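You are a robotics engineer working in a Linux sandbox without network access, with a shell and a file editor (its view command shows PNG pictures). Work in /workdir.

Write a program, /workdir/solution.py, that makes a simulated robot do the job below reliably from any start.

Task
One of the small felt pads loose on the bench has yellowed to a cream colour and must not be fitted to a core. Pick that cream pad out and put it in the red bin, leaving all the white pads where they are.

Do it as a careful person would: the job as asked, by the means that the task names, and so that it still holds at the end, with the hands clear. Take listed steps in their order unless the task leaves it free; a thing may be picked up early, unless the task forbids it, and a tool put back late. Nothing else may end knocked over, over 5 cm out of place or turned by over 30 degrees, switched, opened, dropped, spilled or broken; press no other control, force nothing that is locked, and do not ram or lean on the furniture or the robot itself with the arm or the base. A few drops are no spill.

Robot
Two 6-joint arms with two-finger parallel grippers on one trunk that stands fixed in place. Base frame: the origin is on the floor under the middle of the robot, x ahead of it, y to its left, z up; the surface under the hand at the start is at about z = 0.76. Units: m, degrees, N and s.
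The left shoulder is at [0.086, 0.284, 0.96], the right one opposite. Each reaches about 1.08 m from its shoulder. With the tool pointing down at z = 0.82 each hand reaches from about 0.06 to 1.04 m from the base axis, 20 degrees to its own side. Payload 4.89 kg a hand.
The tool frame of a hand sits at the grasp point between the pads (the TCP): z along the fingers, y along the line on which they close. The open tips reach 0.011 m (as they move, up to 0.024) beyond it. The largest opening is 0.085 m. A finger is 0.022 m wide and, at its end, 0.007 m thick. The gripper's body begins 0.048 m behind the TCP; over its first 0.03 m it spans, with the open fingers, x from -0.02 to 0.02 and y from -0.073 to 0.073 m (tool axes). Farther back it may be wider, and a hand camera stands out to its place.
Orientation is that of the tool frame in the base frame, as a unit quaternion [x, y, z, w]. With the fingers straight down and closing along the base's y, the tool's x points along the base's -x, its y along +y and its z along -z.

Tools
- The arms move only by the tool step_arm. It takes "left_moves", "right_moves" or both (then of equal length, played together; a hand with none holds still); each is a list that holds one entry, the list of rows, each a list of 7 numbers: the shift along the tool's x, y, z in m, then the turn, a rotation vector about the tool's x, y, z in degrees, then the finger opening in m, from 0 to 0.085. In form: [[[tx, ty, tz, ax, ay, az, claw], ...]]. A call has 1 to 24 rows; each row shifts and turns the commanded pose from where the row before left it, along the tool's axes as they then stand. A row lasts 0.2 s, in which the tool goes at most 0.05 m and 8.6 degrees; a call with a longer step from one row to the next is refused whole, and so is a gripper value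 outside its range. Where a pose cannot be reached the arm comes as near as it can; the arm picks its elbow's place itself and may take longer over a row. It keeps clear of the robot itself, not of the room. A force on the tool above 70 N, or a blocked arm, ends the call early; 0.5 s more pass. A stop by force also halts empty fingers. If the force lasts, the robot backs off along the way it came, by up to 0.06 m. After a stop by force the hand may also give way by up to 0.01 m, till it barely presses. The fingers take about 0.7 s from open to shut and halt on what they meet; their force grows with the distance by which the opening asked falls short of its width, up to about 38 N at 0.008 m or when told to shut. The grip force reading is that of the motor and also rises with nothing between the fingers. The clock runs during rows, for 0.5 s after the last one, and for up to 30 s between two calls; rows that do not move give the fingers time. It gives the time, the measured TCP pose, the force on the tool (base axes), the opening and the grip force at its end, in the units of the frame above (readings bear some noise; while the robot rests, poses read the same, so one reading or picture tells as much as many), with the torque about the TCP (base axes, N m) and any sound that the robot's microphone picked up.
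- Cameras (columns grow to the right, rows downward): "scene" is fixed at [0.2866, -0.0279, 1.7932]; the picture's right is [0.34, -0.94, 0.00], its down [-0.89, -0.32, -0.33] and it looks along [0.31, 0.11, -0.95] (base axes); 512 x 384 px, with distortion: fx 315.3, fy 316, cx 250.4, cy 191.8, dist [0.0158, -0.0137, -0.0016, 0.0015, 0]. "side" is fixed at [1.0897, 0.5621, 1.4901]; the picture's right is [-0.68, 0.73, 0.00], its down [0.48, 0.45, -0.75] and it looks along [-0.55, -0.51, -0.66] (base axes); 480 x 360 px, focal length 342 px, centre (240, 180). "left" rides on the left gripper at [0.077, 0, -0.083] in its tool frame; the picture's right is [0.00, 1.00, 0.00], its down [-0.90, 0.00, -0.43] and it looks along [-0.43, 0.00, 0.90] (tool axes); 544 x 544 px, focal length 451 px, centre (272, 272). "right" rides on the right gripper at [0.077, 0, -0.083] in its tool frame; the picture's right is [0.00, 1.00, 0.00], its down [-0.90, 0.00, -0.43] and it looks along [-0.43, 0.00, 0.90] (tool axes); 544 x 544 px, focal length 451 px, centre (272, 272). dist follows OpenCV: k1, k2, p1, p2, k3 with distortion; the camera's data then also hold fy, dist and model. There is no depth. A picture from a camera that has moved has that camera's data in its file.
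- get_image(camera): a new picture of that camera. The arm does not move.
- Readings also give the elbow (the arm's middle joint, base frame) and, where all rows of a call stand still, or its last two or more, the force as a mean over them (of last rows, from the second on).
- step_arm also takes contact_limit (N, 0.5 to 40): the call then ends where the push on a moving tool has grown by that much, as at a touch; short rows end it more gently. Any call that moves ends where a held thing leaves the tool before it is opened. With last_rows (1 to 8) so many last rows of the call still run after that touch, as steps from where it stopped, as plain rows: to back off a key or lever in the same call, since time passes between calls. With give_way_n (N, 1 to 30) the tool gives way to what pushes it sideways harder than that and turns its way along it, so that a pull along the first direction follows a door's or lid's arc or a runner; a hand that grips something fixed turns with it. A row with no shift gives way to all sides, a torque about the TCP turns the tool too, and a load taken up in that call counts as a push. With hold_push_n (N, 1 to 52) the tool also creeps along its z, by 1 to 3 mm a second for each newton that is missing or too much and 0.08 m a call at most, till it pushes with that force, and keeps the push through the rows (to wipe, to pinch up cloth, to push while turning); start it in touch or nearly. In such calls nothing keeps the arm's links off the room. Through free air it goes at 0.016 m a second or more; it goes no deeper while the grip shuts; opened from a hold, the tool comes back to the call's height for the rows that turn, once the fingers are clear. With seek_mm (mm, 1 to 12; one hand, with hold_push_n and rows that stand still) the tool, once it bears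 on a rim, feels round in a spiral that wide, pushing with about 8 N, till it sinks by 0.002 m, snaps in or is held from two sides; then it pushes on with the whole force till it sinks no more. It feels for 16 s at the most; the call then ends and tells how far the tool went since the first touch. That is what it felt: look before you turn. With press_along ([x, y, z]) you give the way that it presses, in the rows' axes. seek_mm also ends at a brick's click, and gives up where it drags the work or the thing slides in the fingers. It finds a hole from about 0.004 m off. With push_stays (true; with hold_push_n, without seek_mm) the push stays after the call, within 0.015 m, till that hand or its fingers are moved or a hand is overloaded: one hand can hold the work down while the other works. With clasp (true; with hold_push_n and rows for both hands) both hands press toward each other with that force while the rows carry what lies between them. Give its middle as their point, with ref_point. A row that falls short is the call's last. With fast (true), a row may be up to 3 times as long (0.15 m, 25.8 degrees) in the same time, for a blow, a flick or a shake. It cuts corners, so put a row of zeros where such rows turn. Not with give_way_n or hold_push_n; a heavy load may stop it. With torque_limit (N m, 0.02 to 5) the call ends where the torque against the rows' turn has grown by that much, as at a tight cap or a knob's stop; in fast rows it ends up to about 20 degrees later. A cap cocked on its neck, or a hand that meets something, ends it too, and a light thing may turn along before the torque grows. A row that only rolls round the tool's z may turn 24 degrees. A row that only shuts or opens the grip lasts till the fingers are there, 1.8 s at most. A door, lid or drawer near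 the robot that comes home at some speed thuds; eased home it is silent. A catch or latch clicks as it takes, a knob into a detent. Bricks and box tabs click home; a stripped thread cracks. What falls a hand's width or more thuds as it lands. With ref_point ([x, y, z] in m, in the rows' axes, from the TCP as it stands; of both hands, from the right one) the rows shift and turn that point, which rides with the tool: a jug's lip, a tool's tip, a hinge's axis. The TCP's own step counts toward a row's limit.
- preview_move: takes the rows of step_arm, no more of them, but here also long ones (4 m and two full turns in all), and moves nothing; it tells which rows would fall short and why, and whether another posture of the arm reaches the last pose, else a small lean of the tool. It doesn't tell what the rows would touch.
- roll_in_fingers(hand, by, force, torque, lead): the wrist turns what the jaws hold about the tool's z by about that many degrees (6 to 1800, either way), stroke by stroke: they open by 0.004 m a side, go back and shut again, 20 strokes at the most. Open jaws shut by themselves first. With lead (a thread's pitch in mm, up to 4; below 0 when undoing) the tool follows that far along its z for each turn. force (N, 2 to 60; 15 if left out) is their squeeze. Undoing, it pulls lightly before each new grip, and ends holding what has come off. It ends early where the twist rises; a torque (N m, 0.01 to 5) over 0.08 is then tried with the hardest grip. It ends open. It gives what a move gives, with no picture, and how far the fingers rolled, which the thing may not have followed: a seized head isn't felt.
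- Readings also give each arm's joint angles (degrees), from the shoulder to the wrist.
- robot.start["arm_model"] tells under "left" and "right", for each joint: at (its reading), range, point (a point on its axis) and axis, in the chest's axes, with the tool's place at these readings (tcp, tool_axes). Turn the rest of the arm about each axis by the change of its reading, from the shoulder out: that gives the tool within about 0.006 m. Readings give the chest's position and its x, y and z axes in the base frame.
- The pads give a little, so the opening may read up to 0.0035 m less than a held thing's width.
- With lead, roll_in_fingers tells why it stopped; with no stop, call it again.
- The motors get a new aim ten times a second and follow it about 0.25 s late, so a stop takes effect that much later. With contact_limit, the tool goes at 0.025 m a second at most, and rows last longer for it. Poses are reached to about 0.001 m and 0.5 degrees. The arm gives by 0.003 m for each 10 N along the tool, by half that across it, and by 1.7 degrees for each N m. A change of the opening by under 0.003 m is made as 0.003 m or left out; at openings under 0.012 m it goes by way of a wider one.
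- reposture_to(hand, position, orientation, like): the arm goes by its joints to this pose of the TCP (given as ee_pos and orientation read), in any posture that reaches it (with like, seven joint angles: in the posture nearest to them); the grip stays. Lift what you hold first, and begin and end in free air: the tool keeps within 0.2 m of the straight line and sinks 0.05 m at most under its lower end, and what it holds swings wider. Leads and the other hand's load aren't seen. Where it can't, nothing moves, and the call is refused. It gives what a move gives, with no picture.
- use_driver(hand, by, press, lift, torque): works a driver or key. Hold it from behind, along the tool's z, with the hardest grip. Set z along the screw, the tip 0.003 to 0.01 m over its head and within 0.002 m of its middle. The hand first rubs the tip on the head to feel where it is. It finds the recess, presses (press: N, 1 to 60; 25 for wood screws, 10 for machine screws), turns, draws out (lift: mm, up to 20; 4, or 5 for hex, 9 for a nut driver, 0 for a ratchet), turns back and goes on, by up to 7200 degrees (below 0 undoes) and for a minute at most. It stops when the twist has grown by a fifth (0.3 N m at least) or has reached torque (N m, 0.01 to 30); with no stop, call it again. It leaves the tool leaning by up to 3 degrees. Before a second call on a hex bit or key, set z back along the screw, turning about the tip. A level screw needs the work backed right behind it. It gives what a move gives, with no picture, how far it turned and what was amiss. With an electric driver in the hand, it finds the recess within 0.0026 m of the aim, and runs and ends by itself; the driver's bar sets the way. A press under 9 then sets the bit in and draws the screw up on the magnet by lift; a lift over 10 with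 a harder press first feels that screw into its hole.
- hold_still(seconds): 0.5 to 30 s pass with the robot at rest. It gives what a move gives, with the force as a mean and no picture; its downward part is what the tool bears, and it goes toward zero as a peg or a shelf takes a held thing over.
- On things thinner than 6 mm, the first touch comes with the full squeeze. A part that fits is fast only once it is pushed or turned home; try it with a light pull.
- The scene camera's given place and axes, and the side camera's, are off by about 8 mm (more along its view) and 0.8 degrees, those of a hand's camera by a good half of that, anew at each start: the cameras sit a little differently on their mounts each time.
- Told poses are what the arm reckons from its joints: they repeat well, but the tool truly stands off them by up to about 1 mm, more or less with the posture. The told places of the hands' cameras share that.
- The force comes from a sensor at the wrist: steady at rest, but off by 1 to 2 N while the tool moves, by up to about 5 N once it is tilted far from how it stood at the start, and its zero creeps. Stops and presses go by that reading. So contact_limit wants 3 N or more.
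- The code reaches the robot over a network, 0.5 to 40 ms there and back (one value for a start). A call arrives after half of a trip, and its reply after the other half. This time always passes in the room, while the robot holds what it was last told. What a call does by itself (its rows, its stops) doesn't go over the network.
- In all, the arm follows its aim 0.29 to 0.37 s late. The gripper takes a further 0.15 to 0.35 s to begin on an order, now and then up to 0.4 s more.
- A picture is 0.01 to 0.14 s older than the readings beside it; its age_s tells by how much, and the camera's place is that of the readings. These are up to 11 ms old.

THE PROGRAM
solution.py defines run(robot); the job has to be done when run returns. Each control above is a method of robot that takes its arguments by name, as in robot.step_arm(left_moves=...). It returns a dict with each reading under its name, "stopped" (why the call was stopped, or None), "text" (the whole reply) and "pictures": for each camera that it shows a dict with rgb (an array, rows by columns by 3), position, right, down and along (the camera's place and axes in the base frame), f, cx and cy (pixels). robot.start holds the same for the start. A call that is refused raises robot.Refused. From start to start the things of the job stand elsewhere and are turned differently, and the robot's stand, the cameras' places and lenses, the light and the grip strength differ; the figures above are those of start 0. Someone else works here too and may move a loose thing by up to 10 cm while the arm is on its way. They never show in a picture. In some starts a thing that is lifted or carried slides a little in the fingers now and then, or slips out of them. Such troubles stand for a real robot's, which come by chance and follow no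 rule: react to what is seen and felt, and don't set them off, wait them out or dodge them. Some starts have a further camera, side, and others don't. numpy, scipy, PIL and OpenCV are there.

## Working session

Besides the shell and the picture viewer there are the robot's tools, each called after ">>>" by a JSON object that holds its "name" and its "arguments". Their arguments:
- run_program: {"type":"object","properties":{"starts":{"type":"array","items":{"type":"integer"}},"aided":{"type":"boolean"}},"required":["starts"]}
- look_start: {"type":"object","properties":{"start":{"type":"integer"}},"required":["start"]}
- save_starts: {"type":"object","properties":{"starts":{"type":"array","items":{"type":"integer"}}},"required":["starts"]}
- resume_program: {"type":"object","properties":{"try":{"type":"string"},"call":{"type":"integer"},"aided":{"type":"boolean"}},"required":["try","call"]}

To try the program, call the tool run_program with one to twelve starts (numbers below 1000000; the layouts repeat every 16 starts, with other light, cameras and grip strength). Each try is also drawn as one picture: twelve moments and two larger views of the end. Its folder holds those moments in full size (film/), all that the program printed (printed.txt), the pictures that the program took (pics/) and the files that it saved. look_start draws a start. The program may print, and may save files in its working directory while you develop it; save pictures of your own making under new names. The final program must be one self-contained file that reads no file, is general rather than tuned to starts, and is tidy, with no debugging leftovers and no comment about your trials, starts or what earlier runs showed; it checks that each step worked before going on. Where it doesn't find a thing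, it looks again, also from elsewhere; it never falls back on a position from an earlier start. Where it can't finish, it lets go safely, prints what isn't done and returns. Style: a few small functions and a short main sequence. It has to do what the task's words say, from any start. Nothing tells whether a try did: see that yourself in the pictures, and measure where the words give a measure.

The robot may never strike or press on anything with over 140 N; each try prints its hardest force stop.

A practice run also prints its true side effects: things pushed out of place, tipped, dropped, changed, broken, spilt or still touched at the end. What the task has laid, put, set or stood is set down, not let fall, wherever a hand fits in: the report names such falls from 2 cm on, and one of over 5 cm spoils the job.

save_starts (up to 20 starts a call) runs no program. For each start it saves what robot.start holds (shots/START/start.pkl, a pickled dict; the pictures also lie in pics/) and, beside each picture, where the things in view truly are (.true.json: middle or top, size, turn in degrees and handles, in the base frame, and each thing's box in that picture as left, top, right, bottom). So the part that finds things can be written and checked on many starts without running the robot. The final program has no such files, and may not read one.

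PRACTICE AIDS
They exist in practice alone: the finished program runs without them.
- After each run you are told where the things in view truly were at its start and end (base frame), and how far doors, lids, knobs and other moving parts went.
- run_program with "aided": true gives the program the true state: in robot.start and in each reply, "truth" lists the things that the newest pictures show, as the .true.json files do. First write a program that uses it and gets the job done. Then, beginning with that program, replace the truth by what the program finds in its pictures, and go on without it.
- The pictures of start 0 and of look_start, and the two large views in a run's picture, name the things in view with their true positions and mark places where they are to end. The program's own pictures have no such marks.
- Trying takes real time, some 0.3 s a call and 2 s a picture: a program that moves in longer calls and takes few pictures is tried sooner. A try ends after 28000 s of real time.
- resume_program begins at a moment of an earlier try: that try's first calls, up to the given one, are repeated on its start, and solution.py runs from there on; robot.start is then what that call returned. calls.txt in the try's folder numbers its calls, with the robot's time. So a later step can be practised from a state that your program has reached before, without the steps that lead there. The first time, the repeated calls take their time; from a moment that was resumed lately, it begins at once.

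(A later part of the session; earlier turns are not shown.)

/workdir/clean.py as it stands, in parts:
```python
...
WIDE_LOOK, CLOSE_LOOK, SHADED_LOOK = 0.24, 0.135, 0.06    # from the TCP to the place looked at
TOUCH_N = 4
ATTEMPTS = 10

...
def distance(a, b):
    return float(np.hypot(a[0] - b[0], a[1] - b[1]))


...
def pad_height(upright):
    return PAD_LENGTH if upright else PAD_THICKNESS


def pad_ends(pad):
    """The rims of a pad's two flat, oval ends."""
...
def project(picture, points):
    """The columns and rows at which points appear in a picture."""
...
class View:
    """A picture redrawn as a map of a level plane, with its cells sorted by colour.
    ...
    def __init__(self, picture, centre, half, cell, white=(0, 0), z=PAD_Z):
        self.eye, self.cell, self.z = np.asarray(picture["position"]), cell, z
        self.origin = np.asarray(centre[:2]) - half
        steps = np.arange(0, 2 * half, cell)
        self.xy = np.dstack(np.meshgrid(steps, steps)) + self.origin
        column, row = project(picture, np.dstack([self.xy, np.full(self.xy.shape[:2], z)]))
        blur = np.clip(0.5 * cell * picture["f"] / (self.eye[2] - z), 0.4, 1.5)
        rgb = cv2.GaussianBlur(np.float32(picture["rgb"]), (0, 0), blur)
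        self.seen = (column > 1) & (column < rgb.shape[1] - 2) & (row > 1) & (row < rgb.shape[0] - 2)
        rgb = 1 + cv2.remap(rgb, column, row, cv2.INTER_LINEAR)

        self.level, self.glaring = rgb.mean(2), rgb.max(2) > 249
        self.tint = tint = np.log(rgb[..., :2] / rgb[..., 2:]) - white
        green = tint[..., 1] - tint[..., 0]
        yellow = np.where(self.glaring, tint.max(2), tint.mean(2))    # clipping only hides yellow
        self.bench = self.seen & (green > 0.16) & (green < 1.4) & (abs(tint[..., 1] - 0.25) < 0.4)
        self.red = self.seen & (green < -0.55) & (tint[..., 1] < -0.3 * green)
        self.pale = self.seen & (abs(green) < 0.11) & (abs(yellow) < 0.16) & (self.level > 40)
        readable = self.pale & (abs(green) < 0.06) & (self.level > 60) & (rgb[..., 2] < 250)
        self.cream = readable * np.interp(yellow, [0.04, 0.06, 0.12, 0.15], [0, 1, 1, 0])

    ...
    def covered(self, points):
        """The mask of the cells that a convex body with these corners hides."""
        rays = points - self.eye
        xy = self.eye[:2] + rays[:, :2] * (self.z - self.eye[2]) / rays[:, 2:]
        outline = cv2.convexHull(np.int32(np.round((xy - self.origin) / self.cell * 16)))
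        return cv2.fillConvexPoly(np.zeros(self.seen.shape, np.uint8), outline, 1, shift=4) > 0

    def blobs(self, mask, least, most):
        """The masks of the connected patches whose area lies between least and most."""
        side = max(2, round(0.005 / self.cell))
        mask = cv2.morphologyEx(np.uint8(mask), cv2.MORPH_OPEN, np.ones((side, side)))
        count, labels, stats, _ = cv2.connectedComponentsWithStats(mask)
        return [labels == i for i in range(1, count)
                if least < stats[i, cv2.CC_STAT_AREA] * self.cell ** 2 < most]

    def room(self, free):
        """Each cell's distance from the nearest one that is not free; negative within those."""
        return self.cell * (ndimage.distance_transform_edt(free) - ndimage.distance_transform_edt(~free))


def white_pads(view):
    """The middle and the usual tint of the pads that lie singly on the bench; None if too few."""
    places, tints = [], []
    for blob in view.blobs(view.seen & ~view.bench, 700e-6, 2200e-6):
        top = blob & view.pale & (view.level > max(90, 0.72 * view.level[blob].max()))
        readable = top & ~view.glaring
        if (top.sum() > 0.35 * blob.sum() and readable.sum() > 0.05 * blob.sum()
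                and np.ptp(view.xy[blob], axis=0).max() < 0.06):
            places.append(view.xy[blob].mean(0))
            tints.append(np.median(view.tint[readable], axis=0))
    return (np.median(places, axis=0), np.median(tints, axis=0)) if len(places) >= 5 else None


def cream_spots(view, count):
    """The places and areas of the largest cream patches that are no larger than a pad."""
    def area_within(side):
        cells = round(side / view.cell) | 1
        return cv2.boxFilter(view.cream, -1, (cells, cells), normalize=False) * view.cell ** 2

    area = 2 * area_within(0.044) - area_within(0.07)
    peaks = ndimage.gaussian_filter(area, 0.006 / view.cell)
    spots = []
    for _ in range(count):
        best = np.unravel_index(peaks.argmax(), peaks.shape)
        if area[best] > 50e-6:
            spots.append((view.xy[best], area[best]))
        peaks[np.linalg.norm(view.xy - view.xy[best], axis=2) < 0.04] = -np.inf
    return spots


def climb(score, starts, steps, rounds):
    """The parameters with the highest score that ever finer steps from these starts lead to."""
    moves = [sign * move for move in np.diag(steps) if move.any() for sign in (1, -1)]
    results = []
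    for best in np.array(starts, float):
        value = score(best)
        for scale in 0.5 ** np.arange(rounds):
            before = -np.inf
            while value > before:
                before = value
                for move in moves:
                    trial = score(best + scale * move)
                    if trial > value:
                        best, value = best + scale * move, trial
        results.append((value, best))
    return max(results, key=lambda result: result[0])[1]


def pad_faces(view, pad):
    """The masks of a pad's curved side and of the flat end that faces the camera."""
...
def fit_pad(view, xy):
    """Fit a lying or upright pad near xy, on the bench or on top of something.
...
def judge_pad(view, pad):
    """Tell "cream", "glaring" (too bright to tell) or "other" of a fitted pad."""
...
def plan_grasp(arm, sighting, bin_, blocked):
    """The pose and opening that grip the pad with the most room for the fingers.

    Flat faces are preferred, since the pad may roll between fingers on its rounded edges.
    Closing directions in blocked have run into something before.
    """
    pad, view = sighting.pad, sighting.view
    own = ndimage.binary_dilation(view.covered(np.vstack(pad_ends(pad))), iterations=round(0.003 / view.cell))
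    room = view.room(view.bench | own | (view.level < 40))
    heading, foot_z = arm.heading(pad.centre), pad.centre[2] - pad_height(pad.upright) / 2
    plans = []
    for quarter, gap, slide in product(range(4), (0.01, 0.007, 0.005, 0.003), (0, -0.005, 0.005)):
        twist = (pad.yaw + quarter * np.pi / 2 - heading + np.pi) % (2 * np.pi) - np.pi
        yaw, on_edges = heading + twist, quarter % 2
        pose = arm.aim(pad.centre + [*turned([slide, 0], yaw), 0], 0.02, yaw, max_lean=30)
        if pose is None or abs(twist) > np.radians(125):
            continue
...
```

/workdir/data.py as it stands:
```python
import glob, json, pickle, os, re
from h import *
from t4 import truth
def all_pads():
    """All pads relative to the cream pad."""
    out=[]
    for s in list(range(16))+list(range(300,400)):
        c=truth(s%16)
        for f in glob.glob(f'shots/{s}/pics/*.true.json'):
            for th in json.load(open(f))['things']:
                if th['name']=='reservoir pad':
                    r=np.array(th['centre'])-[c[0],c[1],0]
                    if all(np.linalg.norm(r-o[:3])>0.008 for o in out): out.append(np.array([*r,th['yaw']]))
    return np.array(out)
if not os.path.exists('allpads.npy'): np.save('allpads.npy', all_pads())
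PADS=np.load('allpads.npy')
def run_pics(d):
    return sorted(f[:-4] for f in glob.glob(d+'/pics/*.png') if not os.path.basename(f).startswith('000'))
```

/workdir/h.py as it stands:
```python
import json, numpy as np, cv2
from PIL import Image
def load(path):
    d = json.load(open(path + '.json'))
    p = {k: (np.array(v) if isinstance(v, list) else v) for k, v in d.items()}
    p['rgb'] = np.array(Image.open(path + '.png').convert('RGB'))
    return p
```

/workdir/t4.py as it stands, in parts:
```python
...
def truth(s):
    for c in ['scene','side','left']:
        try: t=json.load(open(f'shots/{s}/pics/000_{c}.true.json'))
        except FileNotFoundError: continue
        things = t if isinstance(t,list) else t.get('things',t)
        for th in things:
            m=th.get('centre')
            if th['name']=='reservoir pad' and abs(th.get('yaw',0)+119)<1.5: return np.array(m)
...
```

```bash
cd /workdir && python - <<'EOF'
s=open('clean.py').read()
old=s[s.index("def white_pads(view):"):s.index("def climb(")]
new='''def white_pads(view):
    """The middle and the usual tint of the pads that lie singly on the bench; None if too few."""
    places, tops = [], np.zeros_like(view.seen)
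    for blob in view.blobs(view.seen & ~view.bench, 700e-6, 2200e-6):
        top = blob & view.pale & (view.level > max(90, 0.68 * view.level[blob].max()))
        if top.sum() > 0.35 * blob.sum() and np.ptp(view.xy[blob], axis=0).max() < 0.06:
            places.append(view.xy[blob].mean(0))
            tops |= top & view.grown(blob, -0.003)
    if len(places) < 5 or not tops.any():
        return None
    unclipped = view.peak <= max(BRIGHT, np.percentile(view.peak[tops], 4))
    return np.median(places, axis=0), np.median(view.tint[tops & unclipped], axis=0)


def cream_spots(view, count):
    """The places and weights of the likeliest cream patches: pad-sized ones, on lone things."""
    def area_within(side):
        cells = round(side / view.cell) | 1
        return cv2.boxFilter(cream, -1, (cells, cells), normalize=False) * view.cell ** 2

    lone = sum(view.blobs(view.pale, 300e-6, 2500e-6))
    solid = view.grown(view.grown(view.pale, -0.005), 0.005)
    cream = view.cream * solid * (0.2 + 0.8 * lone)
    area = 2 * area_within(0.044) - area_within(0.07)
    peaks = ndimage.gaussian_filter(area, 0.006 / view.cell)
    spots = []
    for _ in range(count):
        best = np.unravel_index(peaks.argmax(), peaks.shape)
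        if area[best] > 15e-6:
            spots.append((view.xy[best], area[best]))
        peaks[np.linalg.norm(view.xy - view.xy[best], axis=2) < 0.04] = -np.inf
    return spots


'''
s=s.replace(old,new)
s=s.replace("""        self.level, self.glaring = rgb.mean(2), rgb.max(2) > 249
""","""        self.level, self.peak = rgb.mean(2), rgb.max(2)
        self.glaring = self.peak > CLIPPED
""")
s=s.replace("(rgb[..., 2] < 250)","(rgb[..., 2] < CLIPPED)")
s=s.replace("TOUCH_N = 4\n","BRIGHT, CLIPPED = 232, 249       # picture values from which tints fade, and are lost\nTOUCH_N = 4\n")
s=s.replace('''        return self.cell * (ndimage.distance_transform_edt(free) - ndimage.distance_transform_edt(~free))
''','''        return self.cell * (ndimage.distance_transform_edt(free) - ndimage.distance_transform_edt(~free))

    def grown(self, mask, margin):
        """A mask widened by a margin, or narrowed by a negative one."""
        side = 2 * round(abs(margin) / self.cell) + 1
        change = cv2.dilate if margin > 0 else cv2.erode
        return change(np.uint8(mask), cv2.getStructuringElement(cv2.MORPH_ELLIPSE, (side, side))) > 0
''')
s=s.replace("""    own = ndimage.binary_dilation(view.covered(np.vstack(pad_ends(pad))), iterations=round(0.003 / view.cell))
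""","""    own = view.grown(view.covered(np.vstack(pad_ends(pad))), 0.003)
""")
open('clean.py','w').write(s)
EOF
cat > t7.py <<'EOF'
from data import *
import clean as S, sys
from multiprocessing import Pool
def feats(view,pad):
    side,end=S.pad_faces(view,pad); body=side|end
    if view.area(side)<300e-6: return None
    ring=view.grown(body,0.0045)&~view.grown(body,0.002)
    top=np.median(view.level[side])
    inner=view.grown(side,-0.001)
    rd=inner&((view.peak<S.BRIGHT)|(view.cream>0.5))
    return dict(a=view.area(view.cream[side])*1e6, ai=view.area(view.cream[inner])*1e6, rd=view.area(rd)*1e6, frac=view.cream[rd].mean() if rd.any() else 0,
      gl=(view.peak[side]>S.BRIGHT).mean(), pale=view.pale[body].mean(), ring=(view.pale&(view.level>0.8*top))[ring].mean(), ringc=view.cream[ring].mean(),
      lv=(view.level*view.cream)[side].sum()/max(view.cream[side].sum(),1e-6)/view.level[side].max(),
      raised=pad.centre[2]-0.76-S.pad_height(pad.upright)/2, up=pad.upright, yaw=np.degrees(pad.yaw)%180, x=pad.centre[0], y=pad.centre[1])
def one(d):
    s=int(d.split('start')[1]); t=truth(s%16); out=[]
    for cam in ('left','right'):
        fs=[f for f in run_pics(d) if f.endswith(cam)]
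        white=None
        for f in fs[:(12 if '013' in d else 4)]:
            p=load(f)
            if white is None:
                r=S.white_pads(S.View(p,t[:2]+[-0.13,-0.09],0.3,0.0015)); white=r[1] if r else None
                continue
            if p['position'][2]>1.03: continue
            axis=p['position']+p['along']*(0.769-p['position'][2])/p['along'][2]
            wide=S.View(p,axis,0.11,0.001,white)
            cands=[xy for xy,a in S.cream_spots(wide,3)]
            cands+=[q[:2]+t[:2] for q in PADS if S.distance(q[:2]+t[:2],axis)<0.05]
            done=[]
            for xy in cands:
                if any(S.distance(xy,o)<0.015 for o in done): continue
                done.append(xy)
                v=S.View(p,xy,0.065,0.0007,white); pad=S.fit_pad(v,xy); ft=feats(v,pad)
                if ft is None: continue
                dist=[S.distance(pad.centre,q[:2]+t[:2]) for q in PADS]
                ft['label']='cream' if S.distance(pad.centre,t)<0.016 else 'white' if min(dist)<0.018 else 'other'
                ft['f']=f; ft['verdict']=S.judge_pad(v,pad); ft['off']=S.distance(xy,axis); out.append(ft)
    return out
if __name__=='__main__':
    with Pool(2) as P: R=sum(P.map(one,sorted(glob.glob('runs/01[23]_*')+glob.glob('runs/00[56]_*'))),[])
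    pickle.dump(R,open('feats.pkl','wb'))
    print(len(R))
EOF
time python t7.py 2>&1 | tail -3
cat > t8.py <<'EOF'
import pickle
R=pickle.load(open('feats.pkl','rb'))
def show(r): print(r['f'][5:].replace('/pics/',' ').replace('start',''), r['verdict'], ' '.join(f"{k}={r[k]:.0f}" for k in ('a','ai','rd','yaw')), ' '.join(f"{k}={r[k]:.2f}" for k in ('frac','gl','pale','ring','ringc','lv','raised','x','y')), 'U' if r['up'] else '')
if __name__=='__main__':
    C=[r for r in R if r['label']=='cream']; N=[r for r in R if r['label']!='cream']
    print(len(C),len(N))
    print('weak cream'); [show(r) for r in sorted(C,key=lambda r:r['a'])[:16]]
    print('max ring',max(r['ring'] for r in C), max(r['ringc'] for r in C), 'minfrac', min(r['frac'] for r in C))
    print('strong negatives'); [show(r) for r in sorted(N,key=lambda r:-r['a'])[:24]]
EOF
python t8.py
```

```text
474
177 297
weak cream
013_367 022_left glaring a=17 ai=16 rd=63 yaw=61 frac=0.22 gl=0.90 pale=0.94 ring=0.00 ringc=0.00 lv=0.79 raised=0.00 x=0.95 y=0.25 
013_367 010_left glaring a=19 ai=19 rd=59 yaw=62 frac=0.24 gl=0.90 pale=0.97 ring=0.00 ringc=0.00 lv=0.89 raised=0.00 x=0.97 y=0.25 
013_367 028_left glaring a=28 ai=28 rd=76 yaw=62 frac=0.33 gl=0.89 pale=0.96 ring=0.00 ringc=0.00 lv=0.89 raised=0.00 x=0.97 y=0.25 
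013_367 028_left glaring a=28 ai=28 rd=89 yaw=63 frac=0.28 gl=0.88 pale=0.96 ring=0.00 ringc=0.00 lv=0.89 raised=0.00 x=0.97 y=0.25 
013_367 037_left glaring a=58 ai=55 rd=75 yaw=62 frac=0.70 gl=0.89 pale=0.97 ring=0.00 ringc=0.00 lv=0.80 raised=0.00 x=0.96 y=0.26 
012_367 033_left glaring a=59 ai=57 rd=92 yaw=61 frac=0.59 gl=0.88 pale=0.97 ring=0.00 ringc=0.00 lv=0.85 raised=0.00 x=0.97 y=0.25 
013_367 024_left glaring a=67 ai=66 rd=124 yaw=61 frac=0.50 gl=0.85 pale=0.93 ring=0.00 ringc=0.00 lv=0.79 raised=0.00 x=0.95 y=0.25 
013_367 024_left glaring a=67 ai=62 rd=107 yaw=60 frac=0.55 gl=0.86 pale=0.93 ring=0.00 ringc=0.00 lv=0.79 raised=0.00 x=0.95 y=0.25 
013_367 031_left glaring a=69 ai=68 rd=108 yaw=63 frac=0.52 gl=0.89 pale=0.96 ring=0.00 ringc=0.00 lv=0.92 raised=0.00 x=0.97 y=0.25 
013_367 031_left glaring a=69 ai=69 rd=135 yaw=62 frac=0.43 gl=0.87 pale=0.96 ring=0.00 ringc=0.00 lv=0.92 raised=0.00 x=0.97 y=0.25 
013_398 028_left glaring a=73 ai=62 rd=65 yaw=60 frac=0.91 gl=0.94 pale=0.98 ring=0.00 ringc=0.00 lv=0.89 raised=0.00 x=0.86 y=0.19 
013_398 036_left glaring a=89 ai=76 rd=89 yaw=60 frac=0.83 gl=0.92 pale=0.99 ring=0.00 ringc=0.00 lv=0.83 raised=0.00 x=0.87 y=0.19 
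013_367 016_left glaring a=102 ai=96 rd=126 yaw=62 frac=0.74 gl=0.87 pale=0.96 ring=0.00 ringc=0.00 lv=0.79 raised=0.00 x=0.96 y=0.26 
013_398 022_left glaring a=120 ai=105 rd=106 yaw=61 frac=0.95 gl=0.92 pale=0.98 ring=0.00 ringc=0.00 lv=0.87 raised=0.00 x=0.87 y=0.20 
013_367 012_left glaring a=142 ai=140 rd=239 yaw=60 frac=0.50 gl=0.81 pale=0.95 ring=0.00 ringc=0.00 lv=0.88 raised=0.00 x=0.97 y=0.25 
012_398 012_left glaring a=142 ai=127 rd=132 yaw=60 frac=0.94 gl=0.90 pale=0.99 ring=0.00 ringc=0.00 lv=0.81 raised=0.00 x=0.87 y=0.19 
max ring 0.0 0.0 minfrac 0.22213109920267016
strong negatives
013_303 038_left cream a=1718 ai=1666 rd=2067 yaw=36 frac=0.81 gl=0.08 pale=0.89 ring=0.55 ringc=0.32 lv=0.72 raised=0.04 x=1.07 y=0.69 
006_219 023_left cream a=1715 ai=1633 rd=1636 yaw=136 frac=1.00 gl=0.00 pale=1.00 ring=0.35 ringc=0.79 lv=0.58 raised=0.04 x=0.79 y=-0.30 
013_378 039_left cream a=1713 ai=1659 rd=2076 yaw=36 frac=0.80 gl=0.06 pale=0.91 ring=0.59 ringc=0.36 lv=0.70 raised=0.04 x=1.08 y=0.66 
013_378 039_left cream a=1712 ai=1657 rd=2073 yaw=34 frac=0.80 gl=0.05 pale=0.92 ring=0.58 ringc=0.35 lv=0.70 raised=0.04 x=1.08 y=0.66 
006_219 023_left cream a=1700 ai=1616 rd=1619 yaw=138 frac=1.00 gl=0.00 pale=1.00 ring=0.45 ringc=0.90 lv=0.65 raised=0.04 x=0.78 y=-0.30 
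005_1 023_left cream a=1650 ai=1576 rd=1600 yaw=136 frac=0.98 gl=0.00 pale=1.00 ring=0.23 ringc=0.41 lv=0.74 raised=0.04 x=0.81 y=-0.26 
005_1 023_left cream a=1611 ai=1553 rd=1679 yaw=136 frac=0.93 gl=0.00 pale=0.98 ring=0.24 ringc=0.24 lv=0.53 raised=0.04 x=0.84 y=-0.29 
005_10 051_right cream a=1604 ai=1501 rd=1565 yaw=10 frac=0.96 gl=0.00 pale=1.00 ring=0.23 ringc=0.42 lv=0.80 raised=0.04 x=1.03 y=-0.20 
005_10 051_right cream a=1594 ai=1502 rd=1576 yaw=16 frac=0.95 gl=0.00 pale=1.00 ring=0.28 ringc=0.42 lv=0.77 raised=0.04 x=1.04 y=-0.19 
013_372 037_left cream a=1530 ai=1476 rd=1859 yaw=63 frac=0.79 gl=0.00 pale=0.85 ring=0.48 ringc=0.34 lv=0.83 raised=0.04 x=1.03 y=0.68 
013_324 038_left cream a=1526 ai=1477 rd=1884 yaw=63 frac=0.78 gl=0.00 pale=0.83 ring=0.48 ringc=0.32 lv=0.80 raised=0.04 x=1.03 y=0.69 
013_303 038_left cream a=1521 ai=1470 rd=1867 yaw=61 frac=0.79 gl=0.02 pale=0.83 ring=0.48 ringc=0.32 lv=0.81 raised=0.03 x=1.08 y=0.74 
013_350 038_left cream a=1505 ai=1445 rd=1718 yaw=70 frac=0.84 gl=0.00 pale=0.87 ring=0.48 ringc=0.35 lv=0.84 raised=0.04 x=0.99 y=0.69 
013_325 038_left cream a=1504 ai=1447 rd=1761 yaw=70 frac=0.82 gl=0.00 pale=0.86 ring=0.47 ringc=0.33 lv=0.82 raised=0.03 x=1.03 y=0.75 
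013_318 039_left cream a=1484 ai=1437 rd=1753 yaw=67 frac=0.82 gl=0.00 pale=0.86 ring=0.45 ringc=0.32 lv=0.82 raised=0.04 x=0.99 y=0.70 
012_318 010_left cream a=1480 ai=1422 rd=1698 yaw=19 frac=0.84 gl=0.00 pale=0.90 ring=0.48 ringc=0.37 lv=0.83 raised=0.04 x=0.99 y=0.67 
012_318 019_left cream a=1469 ai=1416 rd=1710 yaw=16 frac=0.83 gl=0.01 pale=0.90 ring=0.44 ringc=0.36 lv=0.83 raised=0.04 x=0.99 y=0.67 
013_336 038_left cream a=1437 ai=1383 rd=1659 yaw=68 frac=0.83 gl=0.00 pale=0.87 ring=0.50 ringc=0.32 lv=0.82 raised=0.03 x=1.04 y=0.76 
013_398 038_left cream a=1422 ai=1372 rd=1530 yaw=67 frac=0.89 gl=0.89 pale=0.87 ring=0.50 ringc=0.30 lv=0.94 raised=0.04 x=0.99 y=0.68 
013_342 039_left cream a=1410 ai=1357 rd=1616 yaw=71 frac=0.84 gl=0.00 pale=0.86 ring=0.48 ringc=0.30 lv=0.82 raised=0.03 x=1.04 y=0.75 
013_350 038_left cream a=1381 ai=1338 rd=1587 yaw=164 frac=0.84 gl=0.00 pale=0.92 ring=0.46 ringc=0.25 lv=0.82 raised=0.04 x=0.99 y=0.64 
012_318 012_left cream a=1376 ai=1308 rd=1337 yaw=90 frac=0.98 gl=0.00 pale=0.93 ring=0.46 ringc=0.39 lv=0.81 raised=0.03 x=1.00 y=0.68 
013_318 039_left cream a=1369 ai=1323 rd=1592 yaw=170 frac=0.83 gl=0.00 pale=0.93 ring=0.43 ringc=0.23 lv=0.83 raised=0.04 x=0.99 y=0.65 
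013_325 038_left cream a=1361 ai=1315 rd=1618 yaw=169 frac=0.81 gl=0.00 pale=0.91 ring=0.42 ringc=0.24 lv=0.82 raised=0.04 x=1.03 y=0.69 
real	0m33.389s
user	1m2.951s
sys	0m0.878s
```

```bash
cd /workdir && python - <<'EOF'
from t8 import *
N=[r for r in R if r['label']!='cream' and r['y']>-0.12 or r['label']!='cream' and '013' in r['f']]
print('rail', len([r for r in N if r['y']>0.5 or r['y']<-0.3]))
rail=[r for r in N if (r['y']>0.5 or r['y']<-0.3) and r['a']>60]
print('lowest ring on rail'); [show(r) for r in sorted(rail,key=lambda r:r['ring'])[:6]]
W=[r for r in N if -0.3<r['y']<0.5]
print('others',len(W)); [show(r) for r in sorted(W,key=lambda r:-r['a'])[:22]]
import numpy as np
print('ring of white', np.round(np.percentile([r['ring'] for r in W if r['label']=='white'],[50,75,90,97,100]),2))
EOF
```

```text
rail 55
lowest ring on rail
013_398 038_left glaring a=73 ai=68 rd=101 yaw=173 frac=0.65 gl=0.92 pale=0.99 ring=0.34 ringc=0.01 lv=0.85 raised=0.02 x=1.01 y=0.59 
013_325 038_left cream a=1361 ai=1315 rd=1618 yaw=169 frac=0.81 gl=0.00 pale=0.91 ring=0.42 ringc=0.24 lv=0.82 raised=0.04 x=1.03 y=0.69 
013_342 039_left cream a=1331 ai=1287 rd=1577 yaw=166 frac=0.82 gl=0.00 pale=0.90 ring=0.43 ringc=0.24 lv=0.82 raised=0.03 x=1.03 y=0.69 
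013_372 037_left cream a=1298 ai=1251 rd=1519 yaw=171 frac=0.82 gl=0.00 pale=0.93 ring=0.43 ringc=0.22 lv=0.83 raised=0.03 x=1.03 y=0.64 
013_318 039_left cream a=1369 ai=1323 rd=1592 yaw=170 frac=0.83 gl=0.00 pale=0.93 ring=0.43 ringc=0.23 lv=0.83 raised=0.04 x=0.99 y=0.65 
013_324 038_left cream a=1290 ai=1247 rd=1517 yaw=164 frac=0.82 gl=0.00 pale=0.90 ring=0.43 ringc=0.24 lv=0.82 raised=0.03 x=1.04 y=0.64 
others 236
005_15 052_right cream a=1001 ai=957 rd=1486 yaw=16 frac=0.64 gl=0.00 pale=1.00 ring=0.00 ringc=0.02 lv=0.83 raised=0.04 x=1.01 y=-0.11 
005_10 041_right cream a=942 ai=927 rd=976 yaw=157 frac=0.95 gl=0.00 pale=0.98 ring=0.00 ringc=0.00 lv=0.92 raised=0.00 x=0.63 y=0.21 
005_9 043_right cream a=926 ai=922 rd=952 yaw=161 frac=0.97 gl=0.75 pale=0.96 ring=0.00 ringc=0.00 lv=0.92 raised=0.00 x=0.56 y=0.25 
005_10 038_right cream a=902 ai=883 rd=923 yaw=159 frac=0.95 gl=0.64 pale=0.95 ring=0.00 ringc=0.00 lv=0.93 raised=0.00 x=0.63 y=0.21 
005_15 042_right cream a=894 ai=886 rd=978 yaw=157 frac=0.91 gl=0.00 pale=0.92 ring=0.00 ringc=0.00 lv=0.91 raised=0.00 x=0.59 y=0.24 
005_7 046_right cream a=885 ai=880 rd=952 yaw=157 frac=0.92 gl=0.70 pale=0.93 ring=0.00 ringc=0.00 lv=0.91 raised=0.00 x=0.58 y=0.25 
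005_15 039_right cream a=849 ai=839 rd=929 yaw=163 frac=0.90 gl=0.00 pale=0.90 ring=0.00 ringc=0.00 lv=0.93 raised=0.00 x=0.58 y=0.24 
005_7 043_right cream a=647 ai=640 rd=695 yaw=160 frac=0.92 gl=0.80 pale=0.91 ring=0.00 ringc=0.00 lv=0.95 raised=0.00 x=0.58 y=0.24 
005_15 052_right other a=377 ai=368 rd=921 yaw=103 frac=0.40 gl=0.00 pale=0.93 ring=0.31 ringc=0.05 lv=0.68 raised=0.00 x=1.09 y=-0.09 
012_398 015_left glaring a=347 ai=333 rd=616 yaw=86 frac=0.53 gl=0.61 pale=0.96 ring=0.18 ringc=0.00 lv=0.71 raised=0.02 x=0.94 y=0.22 
005_9 040_right cream a=296 ai=292 rd=316 yaw=163 frac=0.88 gl=0.85 pale=0.93 ring=0.00 ringc=0.00 lv=0.91 raised=0.00 x=0.56 y=0.25 
013_398 018_left glaring a=248 ai=243 rd=537 yaw=83 frac=0.44 gl=0.73 pale=0.97 ring=0.20 ringc=0.01 lv=0.84 raised=0.02 x=0.94 y=0.22 
013_398 022_left glaring a=244 ai=233 rd=414 yaw=86 frac=0.48 gl=0.77 pale=0.95 ring=0.41 ringc=0.03 lv=0.81 raised=0.03 x=0.95 y=0.22 
012_367 018_right glaring a=229 ai=217 rd=370 yaw=177 frac=0.58 gl=0.62 pale=0.96 ring=0.10 ringc=0.00 lv=0.35 raised=0.00 x=0.80 y=0.08 
013_398 016_left glaring a=224 ai=215 rd=423 yaw=86 frac=0.48 gl=0.74 pale=0.97 ring=0.23 ringc=0.01 lv=0.78 raised=0.02 x=0.94 y=0.22 
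013_303 047_right other a=210 ai=204 rd=573 yaw=113 frac=0.17 gl=0.47 pale=0.98 ring=0.46 ringc=0.00 lv=0.96 raised=0.00 x=1.10 y=0.29 
013_398 022_left cream a=188 ai=168 rd=250 yaw=8 frac=0.67 gl=0.73 pale=0.95 ring=0.09 ringc=0.00 lv=0.41 raised=0.00 x=0.74 y=0.17 
012_367 010_right glaring a=172 ai=159 rd=242 yaw=3 frac=0.66 gl=0.72 pale=0.97 ring=0.02 ringc=0.00 lv=0.39 raised=0.00 x=0.79 y=0.13 
012_367 010_right glaring a=165 ai=149 rd=237 yaw=3 frac=0.63 gl=0.72 pale=0.97 ring=0.00 ringc=0.00 lv=0.39 raised=0.00 x=0.79 y=0.13 
013_398 047_right other a=164 ai=157 rd=913 yaw=26 frac=0.17 gl=0.00 pale=0.97 ring=0.64 ringc=0.04 lv=0.50 raised=0.02 x=0.95 y=0.21 U
013_398 024_left glaring a=164 ai=159 rd=518 yaw=158 frac=0.31 gl=0.63 pale=0.95 ring=0.38 ringc=0.00 lv=0.44 raised=0.03 x=0.86 y=0.25 U
013_398 028_left glaring a=162 ai=151 rd=231 yaw=83 frac=0.65 gl=0.74 pale=0.95 ring=0.10 ringc=0.00 lv=0.59 raised=0.00 x=0.79 y=0.10 
ring of white [0.2  0.34 0.49 0.56 0.76]
```

```bash
cd /workdir && python - <<'EOF'
from data import *
import clean as S
ims=[]
for d,cam,n,xy in [('012_start398','left','015',(0.94,0.22)),('013_start398','left','018',(0.94,0.22)),('013_start303','right','047',(1.10,0.29)),('013_start398','left','022',(0.74,0.17))]:
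    s=int(d.split('start')[1]); t=truth(s%16)
    fs=[f for f in run_pics('runs/'+d) if f.endswith(cam)]
    white=S.white_pads(S.View(load(fs[0]),t[:2]+[-0.13,-0.09],0.3,0.0015))[1]
    p=load(f'runs/{d}/pics/{n}_{cam}')
    v=S.View(p,xy,0.055,0.00035,white)
    col,row=S.project(p,np.dstack([v.xy,np.full(v.xy.shape[:2],v.z)]))
    rgb=cv2.remap(p['rgb'],col,row,1)
    y=np.clip(v.tint.mean(2)*2000+60,0,255)*v.pale
    ims.append(np.vstack([rgb,np.dstack([y]*3).astype(np.uint8),np.dstack([v.cream*255,v.glaring*120,v.pale*120]).astype(np.uint8)]))
    print(d,white)
Image.fromarray(np.hstack(ims)).save('neg.png')
EOF
```

```text
012_start398 [0.04164948 0.02054348]
013_start398 [0.03896919 0.01887386]
013_start303 [-0.0645631  -0.07604268]
013_start398 [0.03896919 0.01887386]
```

View /workdir/neg.png

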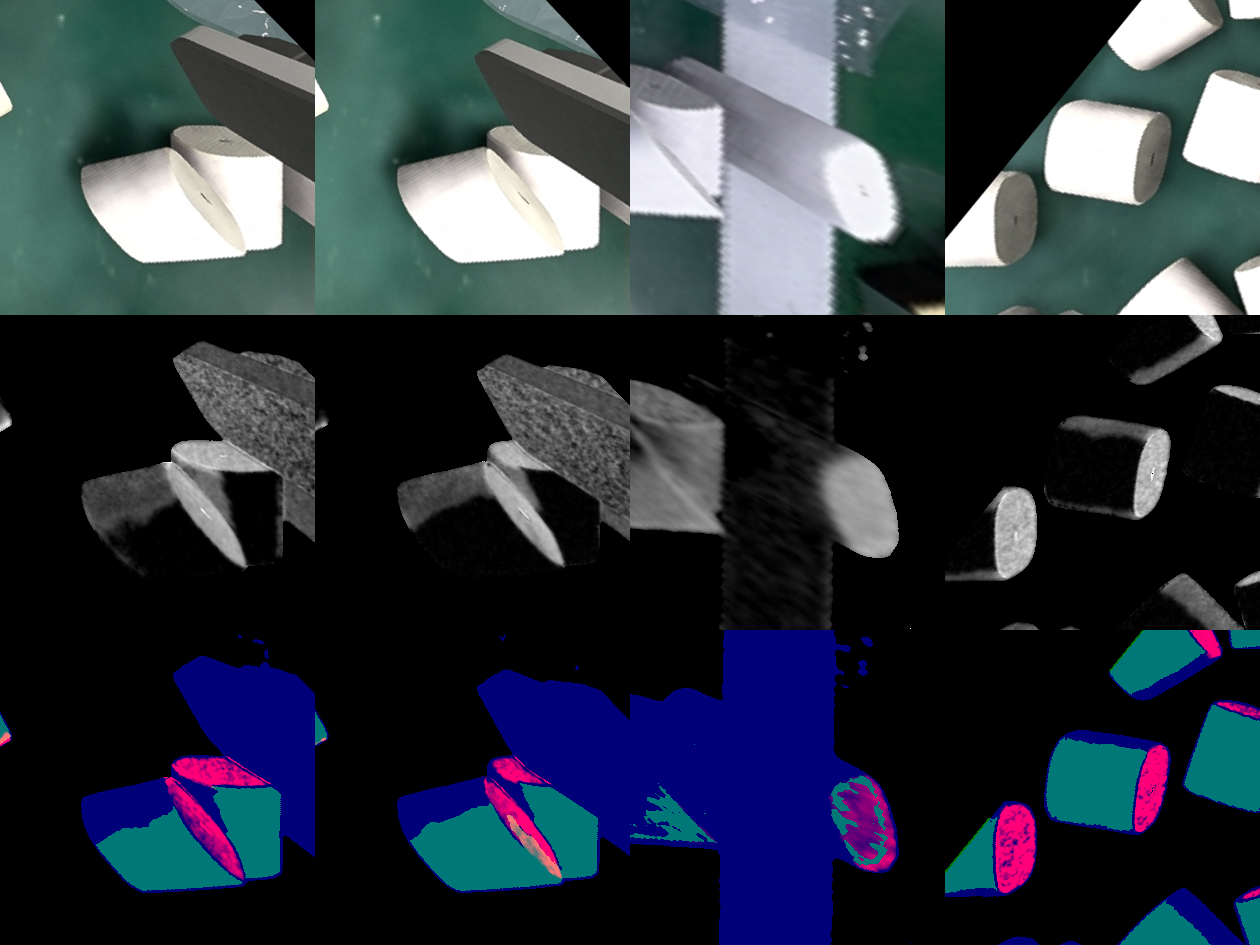

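```bash
cd /workdir && python - <<'EOF'
s=open('clean.py').read()
s=s.replace('''        readable = self.pale & (abs(green) < 0.06) & (self.level > 60) & (rgb[..., 2] < CLIPPED)
''','''        brightest = ndimage.maximum_filter(self.level * self.pale, round(0.04 / cell))
        self.lit = self.pale & (self.level > np.maximum(60, 0.62 * brightest))    # shade looks yellowish
        readable = self.lit & (abs(green) < 0.06) & (rgb[..., 2] < CLIPPED)
''')
s=s.replace("np.median(view.tint[tops & unclipped], axis=0)","np.percentile(view.tint[tops & unclipped], 35, axis=0)")
open('clean.py','w').write(s)
s=open('t7.py').read()
s=s.replace("rd=inner&((view.peak<S.BRIGHT)|(view.cream>0.5))","rd=inner&view.lit&((view.peak<S.BRIGHT)|(view.cream>0.5))")
s=s.replace("ft['label']=","ft['err']=(ft['yaw']-61+90)%180-90; ft['white']=white; ft['label']=")
s=s.replace("""            if p['position'][2]>1.03: continue
""","""            if p['position'][2]>1.03 or ('013' not in d and S.distance(p['position'],t)>0.3): continue
""")
open('t7.py','w').write(s)
EOF
python t7.py 2>&1 | tail -1; cat > t9.py <<'EOF'
from t8 import *
import numpy as np
C=[r for r in R if r['label']=='cream']
print('weak cream'); [show(r) for r in sorted(C,key=lambda r:r['a'])[:30:2]]
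print('low frac'); [show(r) for r in sorted(C,key=lambda r:r['frac'])[:4]]
print('yaw err', np.round(np.percentile([abs(r['err']) for r in C],[50,90,99,100]),1), 'raised', max(r['raised'] for r in C), 'upright', sum(r['up'] for r in C))
N=[r for r in R if r['label']!='cream' and (r['y']>-0.1 and not (r['x']<0.66 and r['y']>0.15) or '013' in r['f'])]
rail=[r for r in N if (r['y']>0.5 or r['y']<-0.3) and r['a']>60]
print('lowest ring on rail'); [show(r) for r in sorted(rail,key=lambda r:r['ring'])[:3]]
W=[r for r in N if -0.3<r['y']<0.5]
print('others',len(W)); [show(r) for r in sorted(W,key=lambda r:-r['a'])[:14]]
EOF
python t9.py
```

```text
353
weak cream
013_367 022_left glaring a=24 ai=24 rd=38 yaw=61 frac=0.55 gl=0.92 pale=0.95 ring=0.00 ringc=0.00 lv=0.84 raised=0.00 x=0.95 y=0.25 
013_367 010_left glaring a=32 ai=31 rd=54 yaw=60 frac=0.54 gl=0.91 pale=0.98 ring=0.00 ringc=0.00 lv=0.89 raised=0.00 x=0.97 y=0.25 
013_367 028_left glaring a=42 ai=42 rd=87 yaw=63 frac=0.46 gl=0.88 pale=0.96 ring=0.00 ringc=0.00 lv=0.89 raised=0.00 x=0.97 y=0.25 
012_367 033_left glaring a=72 ai=69 rd=95 yaw=61 frac=0.71 gl=0.88 pale=0.97 ring=0.00 ringc=0.00 lv=0.86 raised=0.00 x=0.97 y=0.25 
013_367 024_left glaring a=74 ai=72 rd=100 yaw=60 frac=0.70 gl=0.86 pale=0.94 ring=0.00 ringc=0.00 lv=0.83 raised=0.00 x=0.95 y=0.25 
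013_398 036_left glaring a=83 ai=67 rd=74 yaw=61 frac=0.88 gl=0.92 pale=0.99 ring=0.00 ringc=0.00 lv=0.85 raised=0.00 x=0.87 y=0.19 
013_367 031_left glaring a=98 ai=98 rd=139 yaw=62 frac=0.64 gl=0.87 pale=0.96 ring=0.00 ringc=0.00 lv=0.92 raised=0.00 x=0.97 y=0.25 
013_398 022_left glaring a=120 ai=106 rd=107 yaw=61 frac=0.95 gl=0.92 pale=0.98 ring=0.00 ringc=0.00 lv=0.89 raised=0.00 x=0.87 y=0.20 
013_398 018_left glaring a=140 ai=126 rd=126 yaw=60 frac=0.98 gl=0.91 pale=1.00 ring=0.00 ringc=0.00 lv=0.85 raised=0.00 x=0.87 y=0.19 
013_367 018_left glaring a=169 ai=169 rd=198 yaw=59 frac=0.84 gl=0.80 pale=0.96 ring=0.00 ringc=0.00 lv=0.83 raised=0.00 x=0.96 y=0.26 
013_398 010_left cream a=186 ai=163 rd=166 yaw=60 frac=0.95 gl=0.93 pale=0.99 ring=0.00 ringc=0.00 lv=0.91 raised=0.00 x=0.86 y=0.19 
013_367 012_left glaring a=203 ai=203 rd=242 yaw=61 frac=0.79 gl=0.83 pale=0.96 ring=0.00 ringc=0.00 lv=0.89 raised=0.00 x=0.97 y=0.25 
013_318 036_left cream a=227 ai=209 rd=218 yaw=61 frac=0.96 gl=0.85 pale=0.98 ring=0.00 ringc=0.00 lv=0.87 raised=0.00 x=0.86 y=0.20 
012_367 036_left cream a=244 ai=241 rd=278 yaw=61 frac=0.81 gl=0.84 pale=0.97 ring=0.00 ringc=0.00 lv=0.91 raised=0.00 x=0.97 y=0.25 
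013_350 021_left cream a=268 ai=263 rd=275 yaw=60 frac=0.95 gl=0.87 pale=0.97 ring=0.00 ringc=0.00 lv=0.91 raised=0.00 x=0.86 y=0.20 
low frac
013_367 028_left glaring a=42 ai=42 rd=87 yaw=63 frac=0.46 gl=0.88 pale=0.96 ring=0.00 ringc=0.00 lv=0.89 raised=0.00 x=0.97 y=0.25 
013_367 028_left glaring a=42 ai=42 rd=80 yaw=62 frac=0.50 gl=0.89 pale=0.96 ring=0.00 ringc=0.00 lv=0.89 raised=0.00 x=0.97 y=0.25 
013_367 010_left glaring a=32 ai=31 rd=54 yaw=60 frac=0.54 gl=0.91 pale=0.98 ring=0.00 ringc=0.00 lv=0.89 raised=0.00 x=0.97 y=0.25 
013_367 022_left glaring a=24 ai=24 rd=38 yaw=61 frac=0.55 gl=0.92 pale=0.95 ring=0.00 ringc=0.00 lv=0.84 raised=0.00 x=0.95 y=0.25 
yaw err [ 0.5  1.8  2.5 88.1] raised 8.673617379884035e-18 upright 0
lowest ring on rail
013_398 038_left glaring a=85 ai=75 rd=110 yaw=173 frac=0.65 gl=0.91 pale=0.98 ring=0.34 ringc=0.01 lv=0.86 raised=0.02 x=1.01 y=0.59 
013_325 038_left cream a=1365 ai=1318 rd=1486 yaw=169 frac=0.89 gl=0.00 pale=0.91 ring=0.42 ringc=0.24 lv=0.82 raised=0.04 x=1.03 y=0.69 
013_372 037_left cream a=1334 ai=1290 rd=1439 yaw=164 frac=0.90 gl=0.00 pale=0.90 ring=0.43 ringc=0.24 lv=0.83 raised=0.04 x=1.03 y=0.64 
others 127
013_303 047_right other a=329 ai=324 rd=1117 yaw=116 frac=0.27 gl=0.33 pale=0.97 ring=0.53 ringc=0.01 lv=0.95 raised=0.02 x=1.05 y=0.27 
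013_398 022_left glaring a=303 ai=295 rd=385 yaw=86 frac=0.72 gl=0.77 pale=0.95 ring=0.40 ringc=0.02 lv=0.85 raised=0.03 x=0.95 y=0.22 
013_398 018_left glaring a=291 ai=286 rd=391 yaw=83 frac=0.72 gl=0.70 pale=0.96 ring=0.17 ringc=0.00 lv=0.85 raised=0.02 x=0.93 y=0.22 
012_398 015_left glaring a=248 ai=246 rd=373 yaw=90 frac=0.65 gl=0.66 pale=0.98 ring=0.21 ringc=0.01 lv=0.82 raised=0.01 x=0.95 y=0.23 
013_398 016_left glaring a=240 ai=237 rd=335 yaw=84 frac=0.70 gl=0.74 pale=0.98 ring=0.24 ringc=0.00 lv=0.85 raised=0.02 x=0.94 y=0.22 
012_398 012_left glaring a=174 ai=167 rd=260 yaw=86 frac=0.57 gl=0.79 pale=0.98 ring=0.24 ringc=0.01 lv=0.79 raised=0.02 x=0.94 y=0.22 
013_398 024_left glaring a=146 ai=136 rd=253 yaw=91 frac=0.51 gl=0.75 pale=0.93 ring=0.03 ringc=0.00 lv=0.93 raised=0.00 x=0.93 y=0.24 
006_237 012_left other a=80 ai=71 rd=237 yaw=66 frac=0.30 gl=0.00 pale=0.92 ring=0.37 ringc=0.00 lv=0.78 raised=0.00 x=0.94 y=0.22 U
013_378 024_left glaring a=67 ai=59 rd=344 yaw=144 frac=0.17 gl=0.55 pale=0.92 ring=0.04 ringc=0.00 lv=0.76 raised=0.00 x=1.03 y=0.25 
013_324 018_left other a=66 ai=66 rd=939 yaw=90 frac=0.07 gl=0.00 pale=0.98 ring=0.20 ringc=0.00 lv=0.71 raised=0.00 x=0.99 y=0.24 
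013_398 018_left glaring a=64 ai=57 rd=152 yaw=37 frac=0.37 gl=0.73 pale=0.96 ring=0.27 ringc=0.02 lv=0.70 raised=0.04 x=0.81 y=0.20 U
013_303 010_left glaring a=64 ai=47 rd=62 yaw=47 frac=0.73 gl=0.82 pale=0.80 ring=0.22 ringc=0.03 lv=0.87 raised=0.00 x=1.07 y=0.28 U
013_378 018_left glaring a=55 ai=54 rd=270 yaw=149 frac=0.19 gl=0.68 pale=0.98 ring=0.24 ringc=0.00 lv=0.81 raised=0.00 x=1.06 y=0.25 
013_312 018_left glaring a=54 ai=53 rd=248 yaw=141 frac=0.21 gl=0.70 pale=0.97 ring=0.22 ringc=0.00 lv=0.83 raised=0.00 x=1.01 y=0.24 
```

```bash
cd /workdir && python - <<'EOF'
from t8 import *
import numpy as np
C=[r for r in R if r['label']=='cream']
[show(r) for r in C if abs(r['err'])>5]
print('frac for a>300', np.round(sorted(r['frac'] for r in C if r['a']>300)[:6],2))
rail=[r for r in R if (r['y']>0.5 or r['y']<-0.3) and r['a']>140 and '013' in r['f']]
print(len(rail)); [show(r) for r in sorted(rail,key=lambda r:r['ring']+2*r['ringc'])[:8]]
EOF
cat > t10.py <<'EOF'
import pickle
from h import *
import clean as S
from t4 import truth
from multiprocessing import Pool
def one(s):
    st=pickle.load(open(f'shots/{s}/start.pkl','rb')); t=truth(s%16)
    hints=[]; heap=None
    for c in ['scene','side']:
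        p=st['pictures'].get(c)
        if p is None: continue
        pads=S.white_pads(S.View(p,S.BENCH_MIDDLE,S.BENCH_HALF,0.0025))
        v=S.View(p,S.BENCH_MIDDLE,S.BENCH_HALF,0.0025,pads[1] if pads else 0)
        if pads and heap is None: heap=pads[0]
        hints+=S.cream_spots(v,6)
    near=heap if heap is not None else S.BENCH_MIDDLE
    hints.sort(key=lambda spot: -spot[1] / (1 + (S.distance(spot[0], near) / 0.15) ** 2))
    r=next((i for i,h in enumerate(hints) if S.distance(h[0],t)<0.045),None)
    p=st['pictures']['left']; pads=S.white_pads(S.View(p,(0.8,0.2),0.3,0.0015)); r2='nw'; a=None
    if pads:
        sp=S.cream_spots(S.View(p,(0.8,0.2),0.3,0.002,pads[1]),3)
        r2=next((i for i,h in enumerate(sp) if S.distance(h[0],t)<0.03),None); a=[round(h[1]*1e6) for h in sp]
    return s,r,heap is not None,[(np.round(h[0],2).tolist(),round(h[1]*1e6)) for h in hints[:3]],r2,a
with Pool(2) as P: R=P.map(one,list(range(16))+list(range(100,120))+list(range(300,400)))
for r in R:
    if r[1]!=0 or r[4] not in (0,'nw') or not r[2]: print(r)
EOF
python t10.py
```

```text
005_7 010_left cream a=867 ai=849 rd=882 yaw=153 frac=0.96 gl=0.60 pale=0.96 ring=0.00 ringc=0.00 lv=0.91 raised=0.00 x=0.91 y=0.24 
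frac for a>300 [0.72 0.84 0.87 0.89 0.91 0.92]
46
013_318 050_right other a=479 ai=467 rd=931 yaw=89 frac=0.50 gl=0.00 pale=0.99 ring=0.53 ringc=0.10 lv=0.80 raised=0.00 x=1.02 y=-0.47 
013_318 050_right other a=246 ai=232 rd=564 yaw=77 frac=0.41 gl=0.00 pale=0.98 ring=0.64 ringc=0.05 lv=0.80 raised=0.00 x=1.02 y=-0.51 U
013_350 050_right other a=520 ai=503 rd=928 yaw=84 frac=0.54 gl=0.00 pale=1.00 ring=0.56 ringc=0.12 lv=0.79 raised=0.00 x=1.02 y=-0.47 
013_303 050_right other a=555 ai=532 rd=935 yaw=67 frac=0.57 gl=0.00 pale=0.89 ring=0.53 ringc=0.14 lv=0.82 raised=0.00 x=1.10 y=-0.42 
013_312 050_right cream a=564 ai=534 rd=890 yaw=88 frac=0.60 gl=0.00 pale=0.93 ring=0.50 ringc=0.15 lv=0.82 raised=0.00 x=1.07 y=-0.47 
013_312 050_right cream a=564 ai=538 rd=896 yaw=81 frac=0.60 gl=0.00 pale=0.93 ring=0.51 ringc=0.16 lv=0.82 raised=0.00 x=1.07 y=-0.47 
013_372 049_right cream a=561 ai=535 rd=894 yaw=87 frac=0.60 gl=0.00 pale=0.93 ring=0.51 ringc=0.16 lv=0.83 raised=0.00 x=1.06 y=-0.47 
013_336 050_right cream a=567 ai=542 rd=922 yaw=87 frac=0.59 gl=0.00 pale=0.97 ring=0.54 ringc=0.15 lv=0.81 raised=0.00 x=1.06 y=-0.42 
(398, 0, True, [([0.86, 0.2], 838), ([0.88, 0.2], 771), ([0.77, -0.02], 80)], 2, [151, 63, 44])
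```

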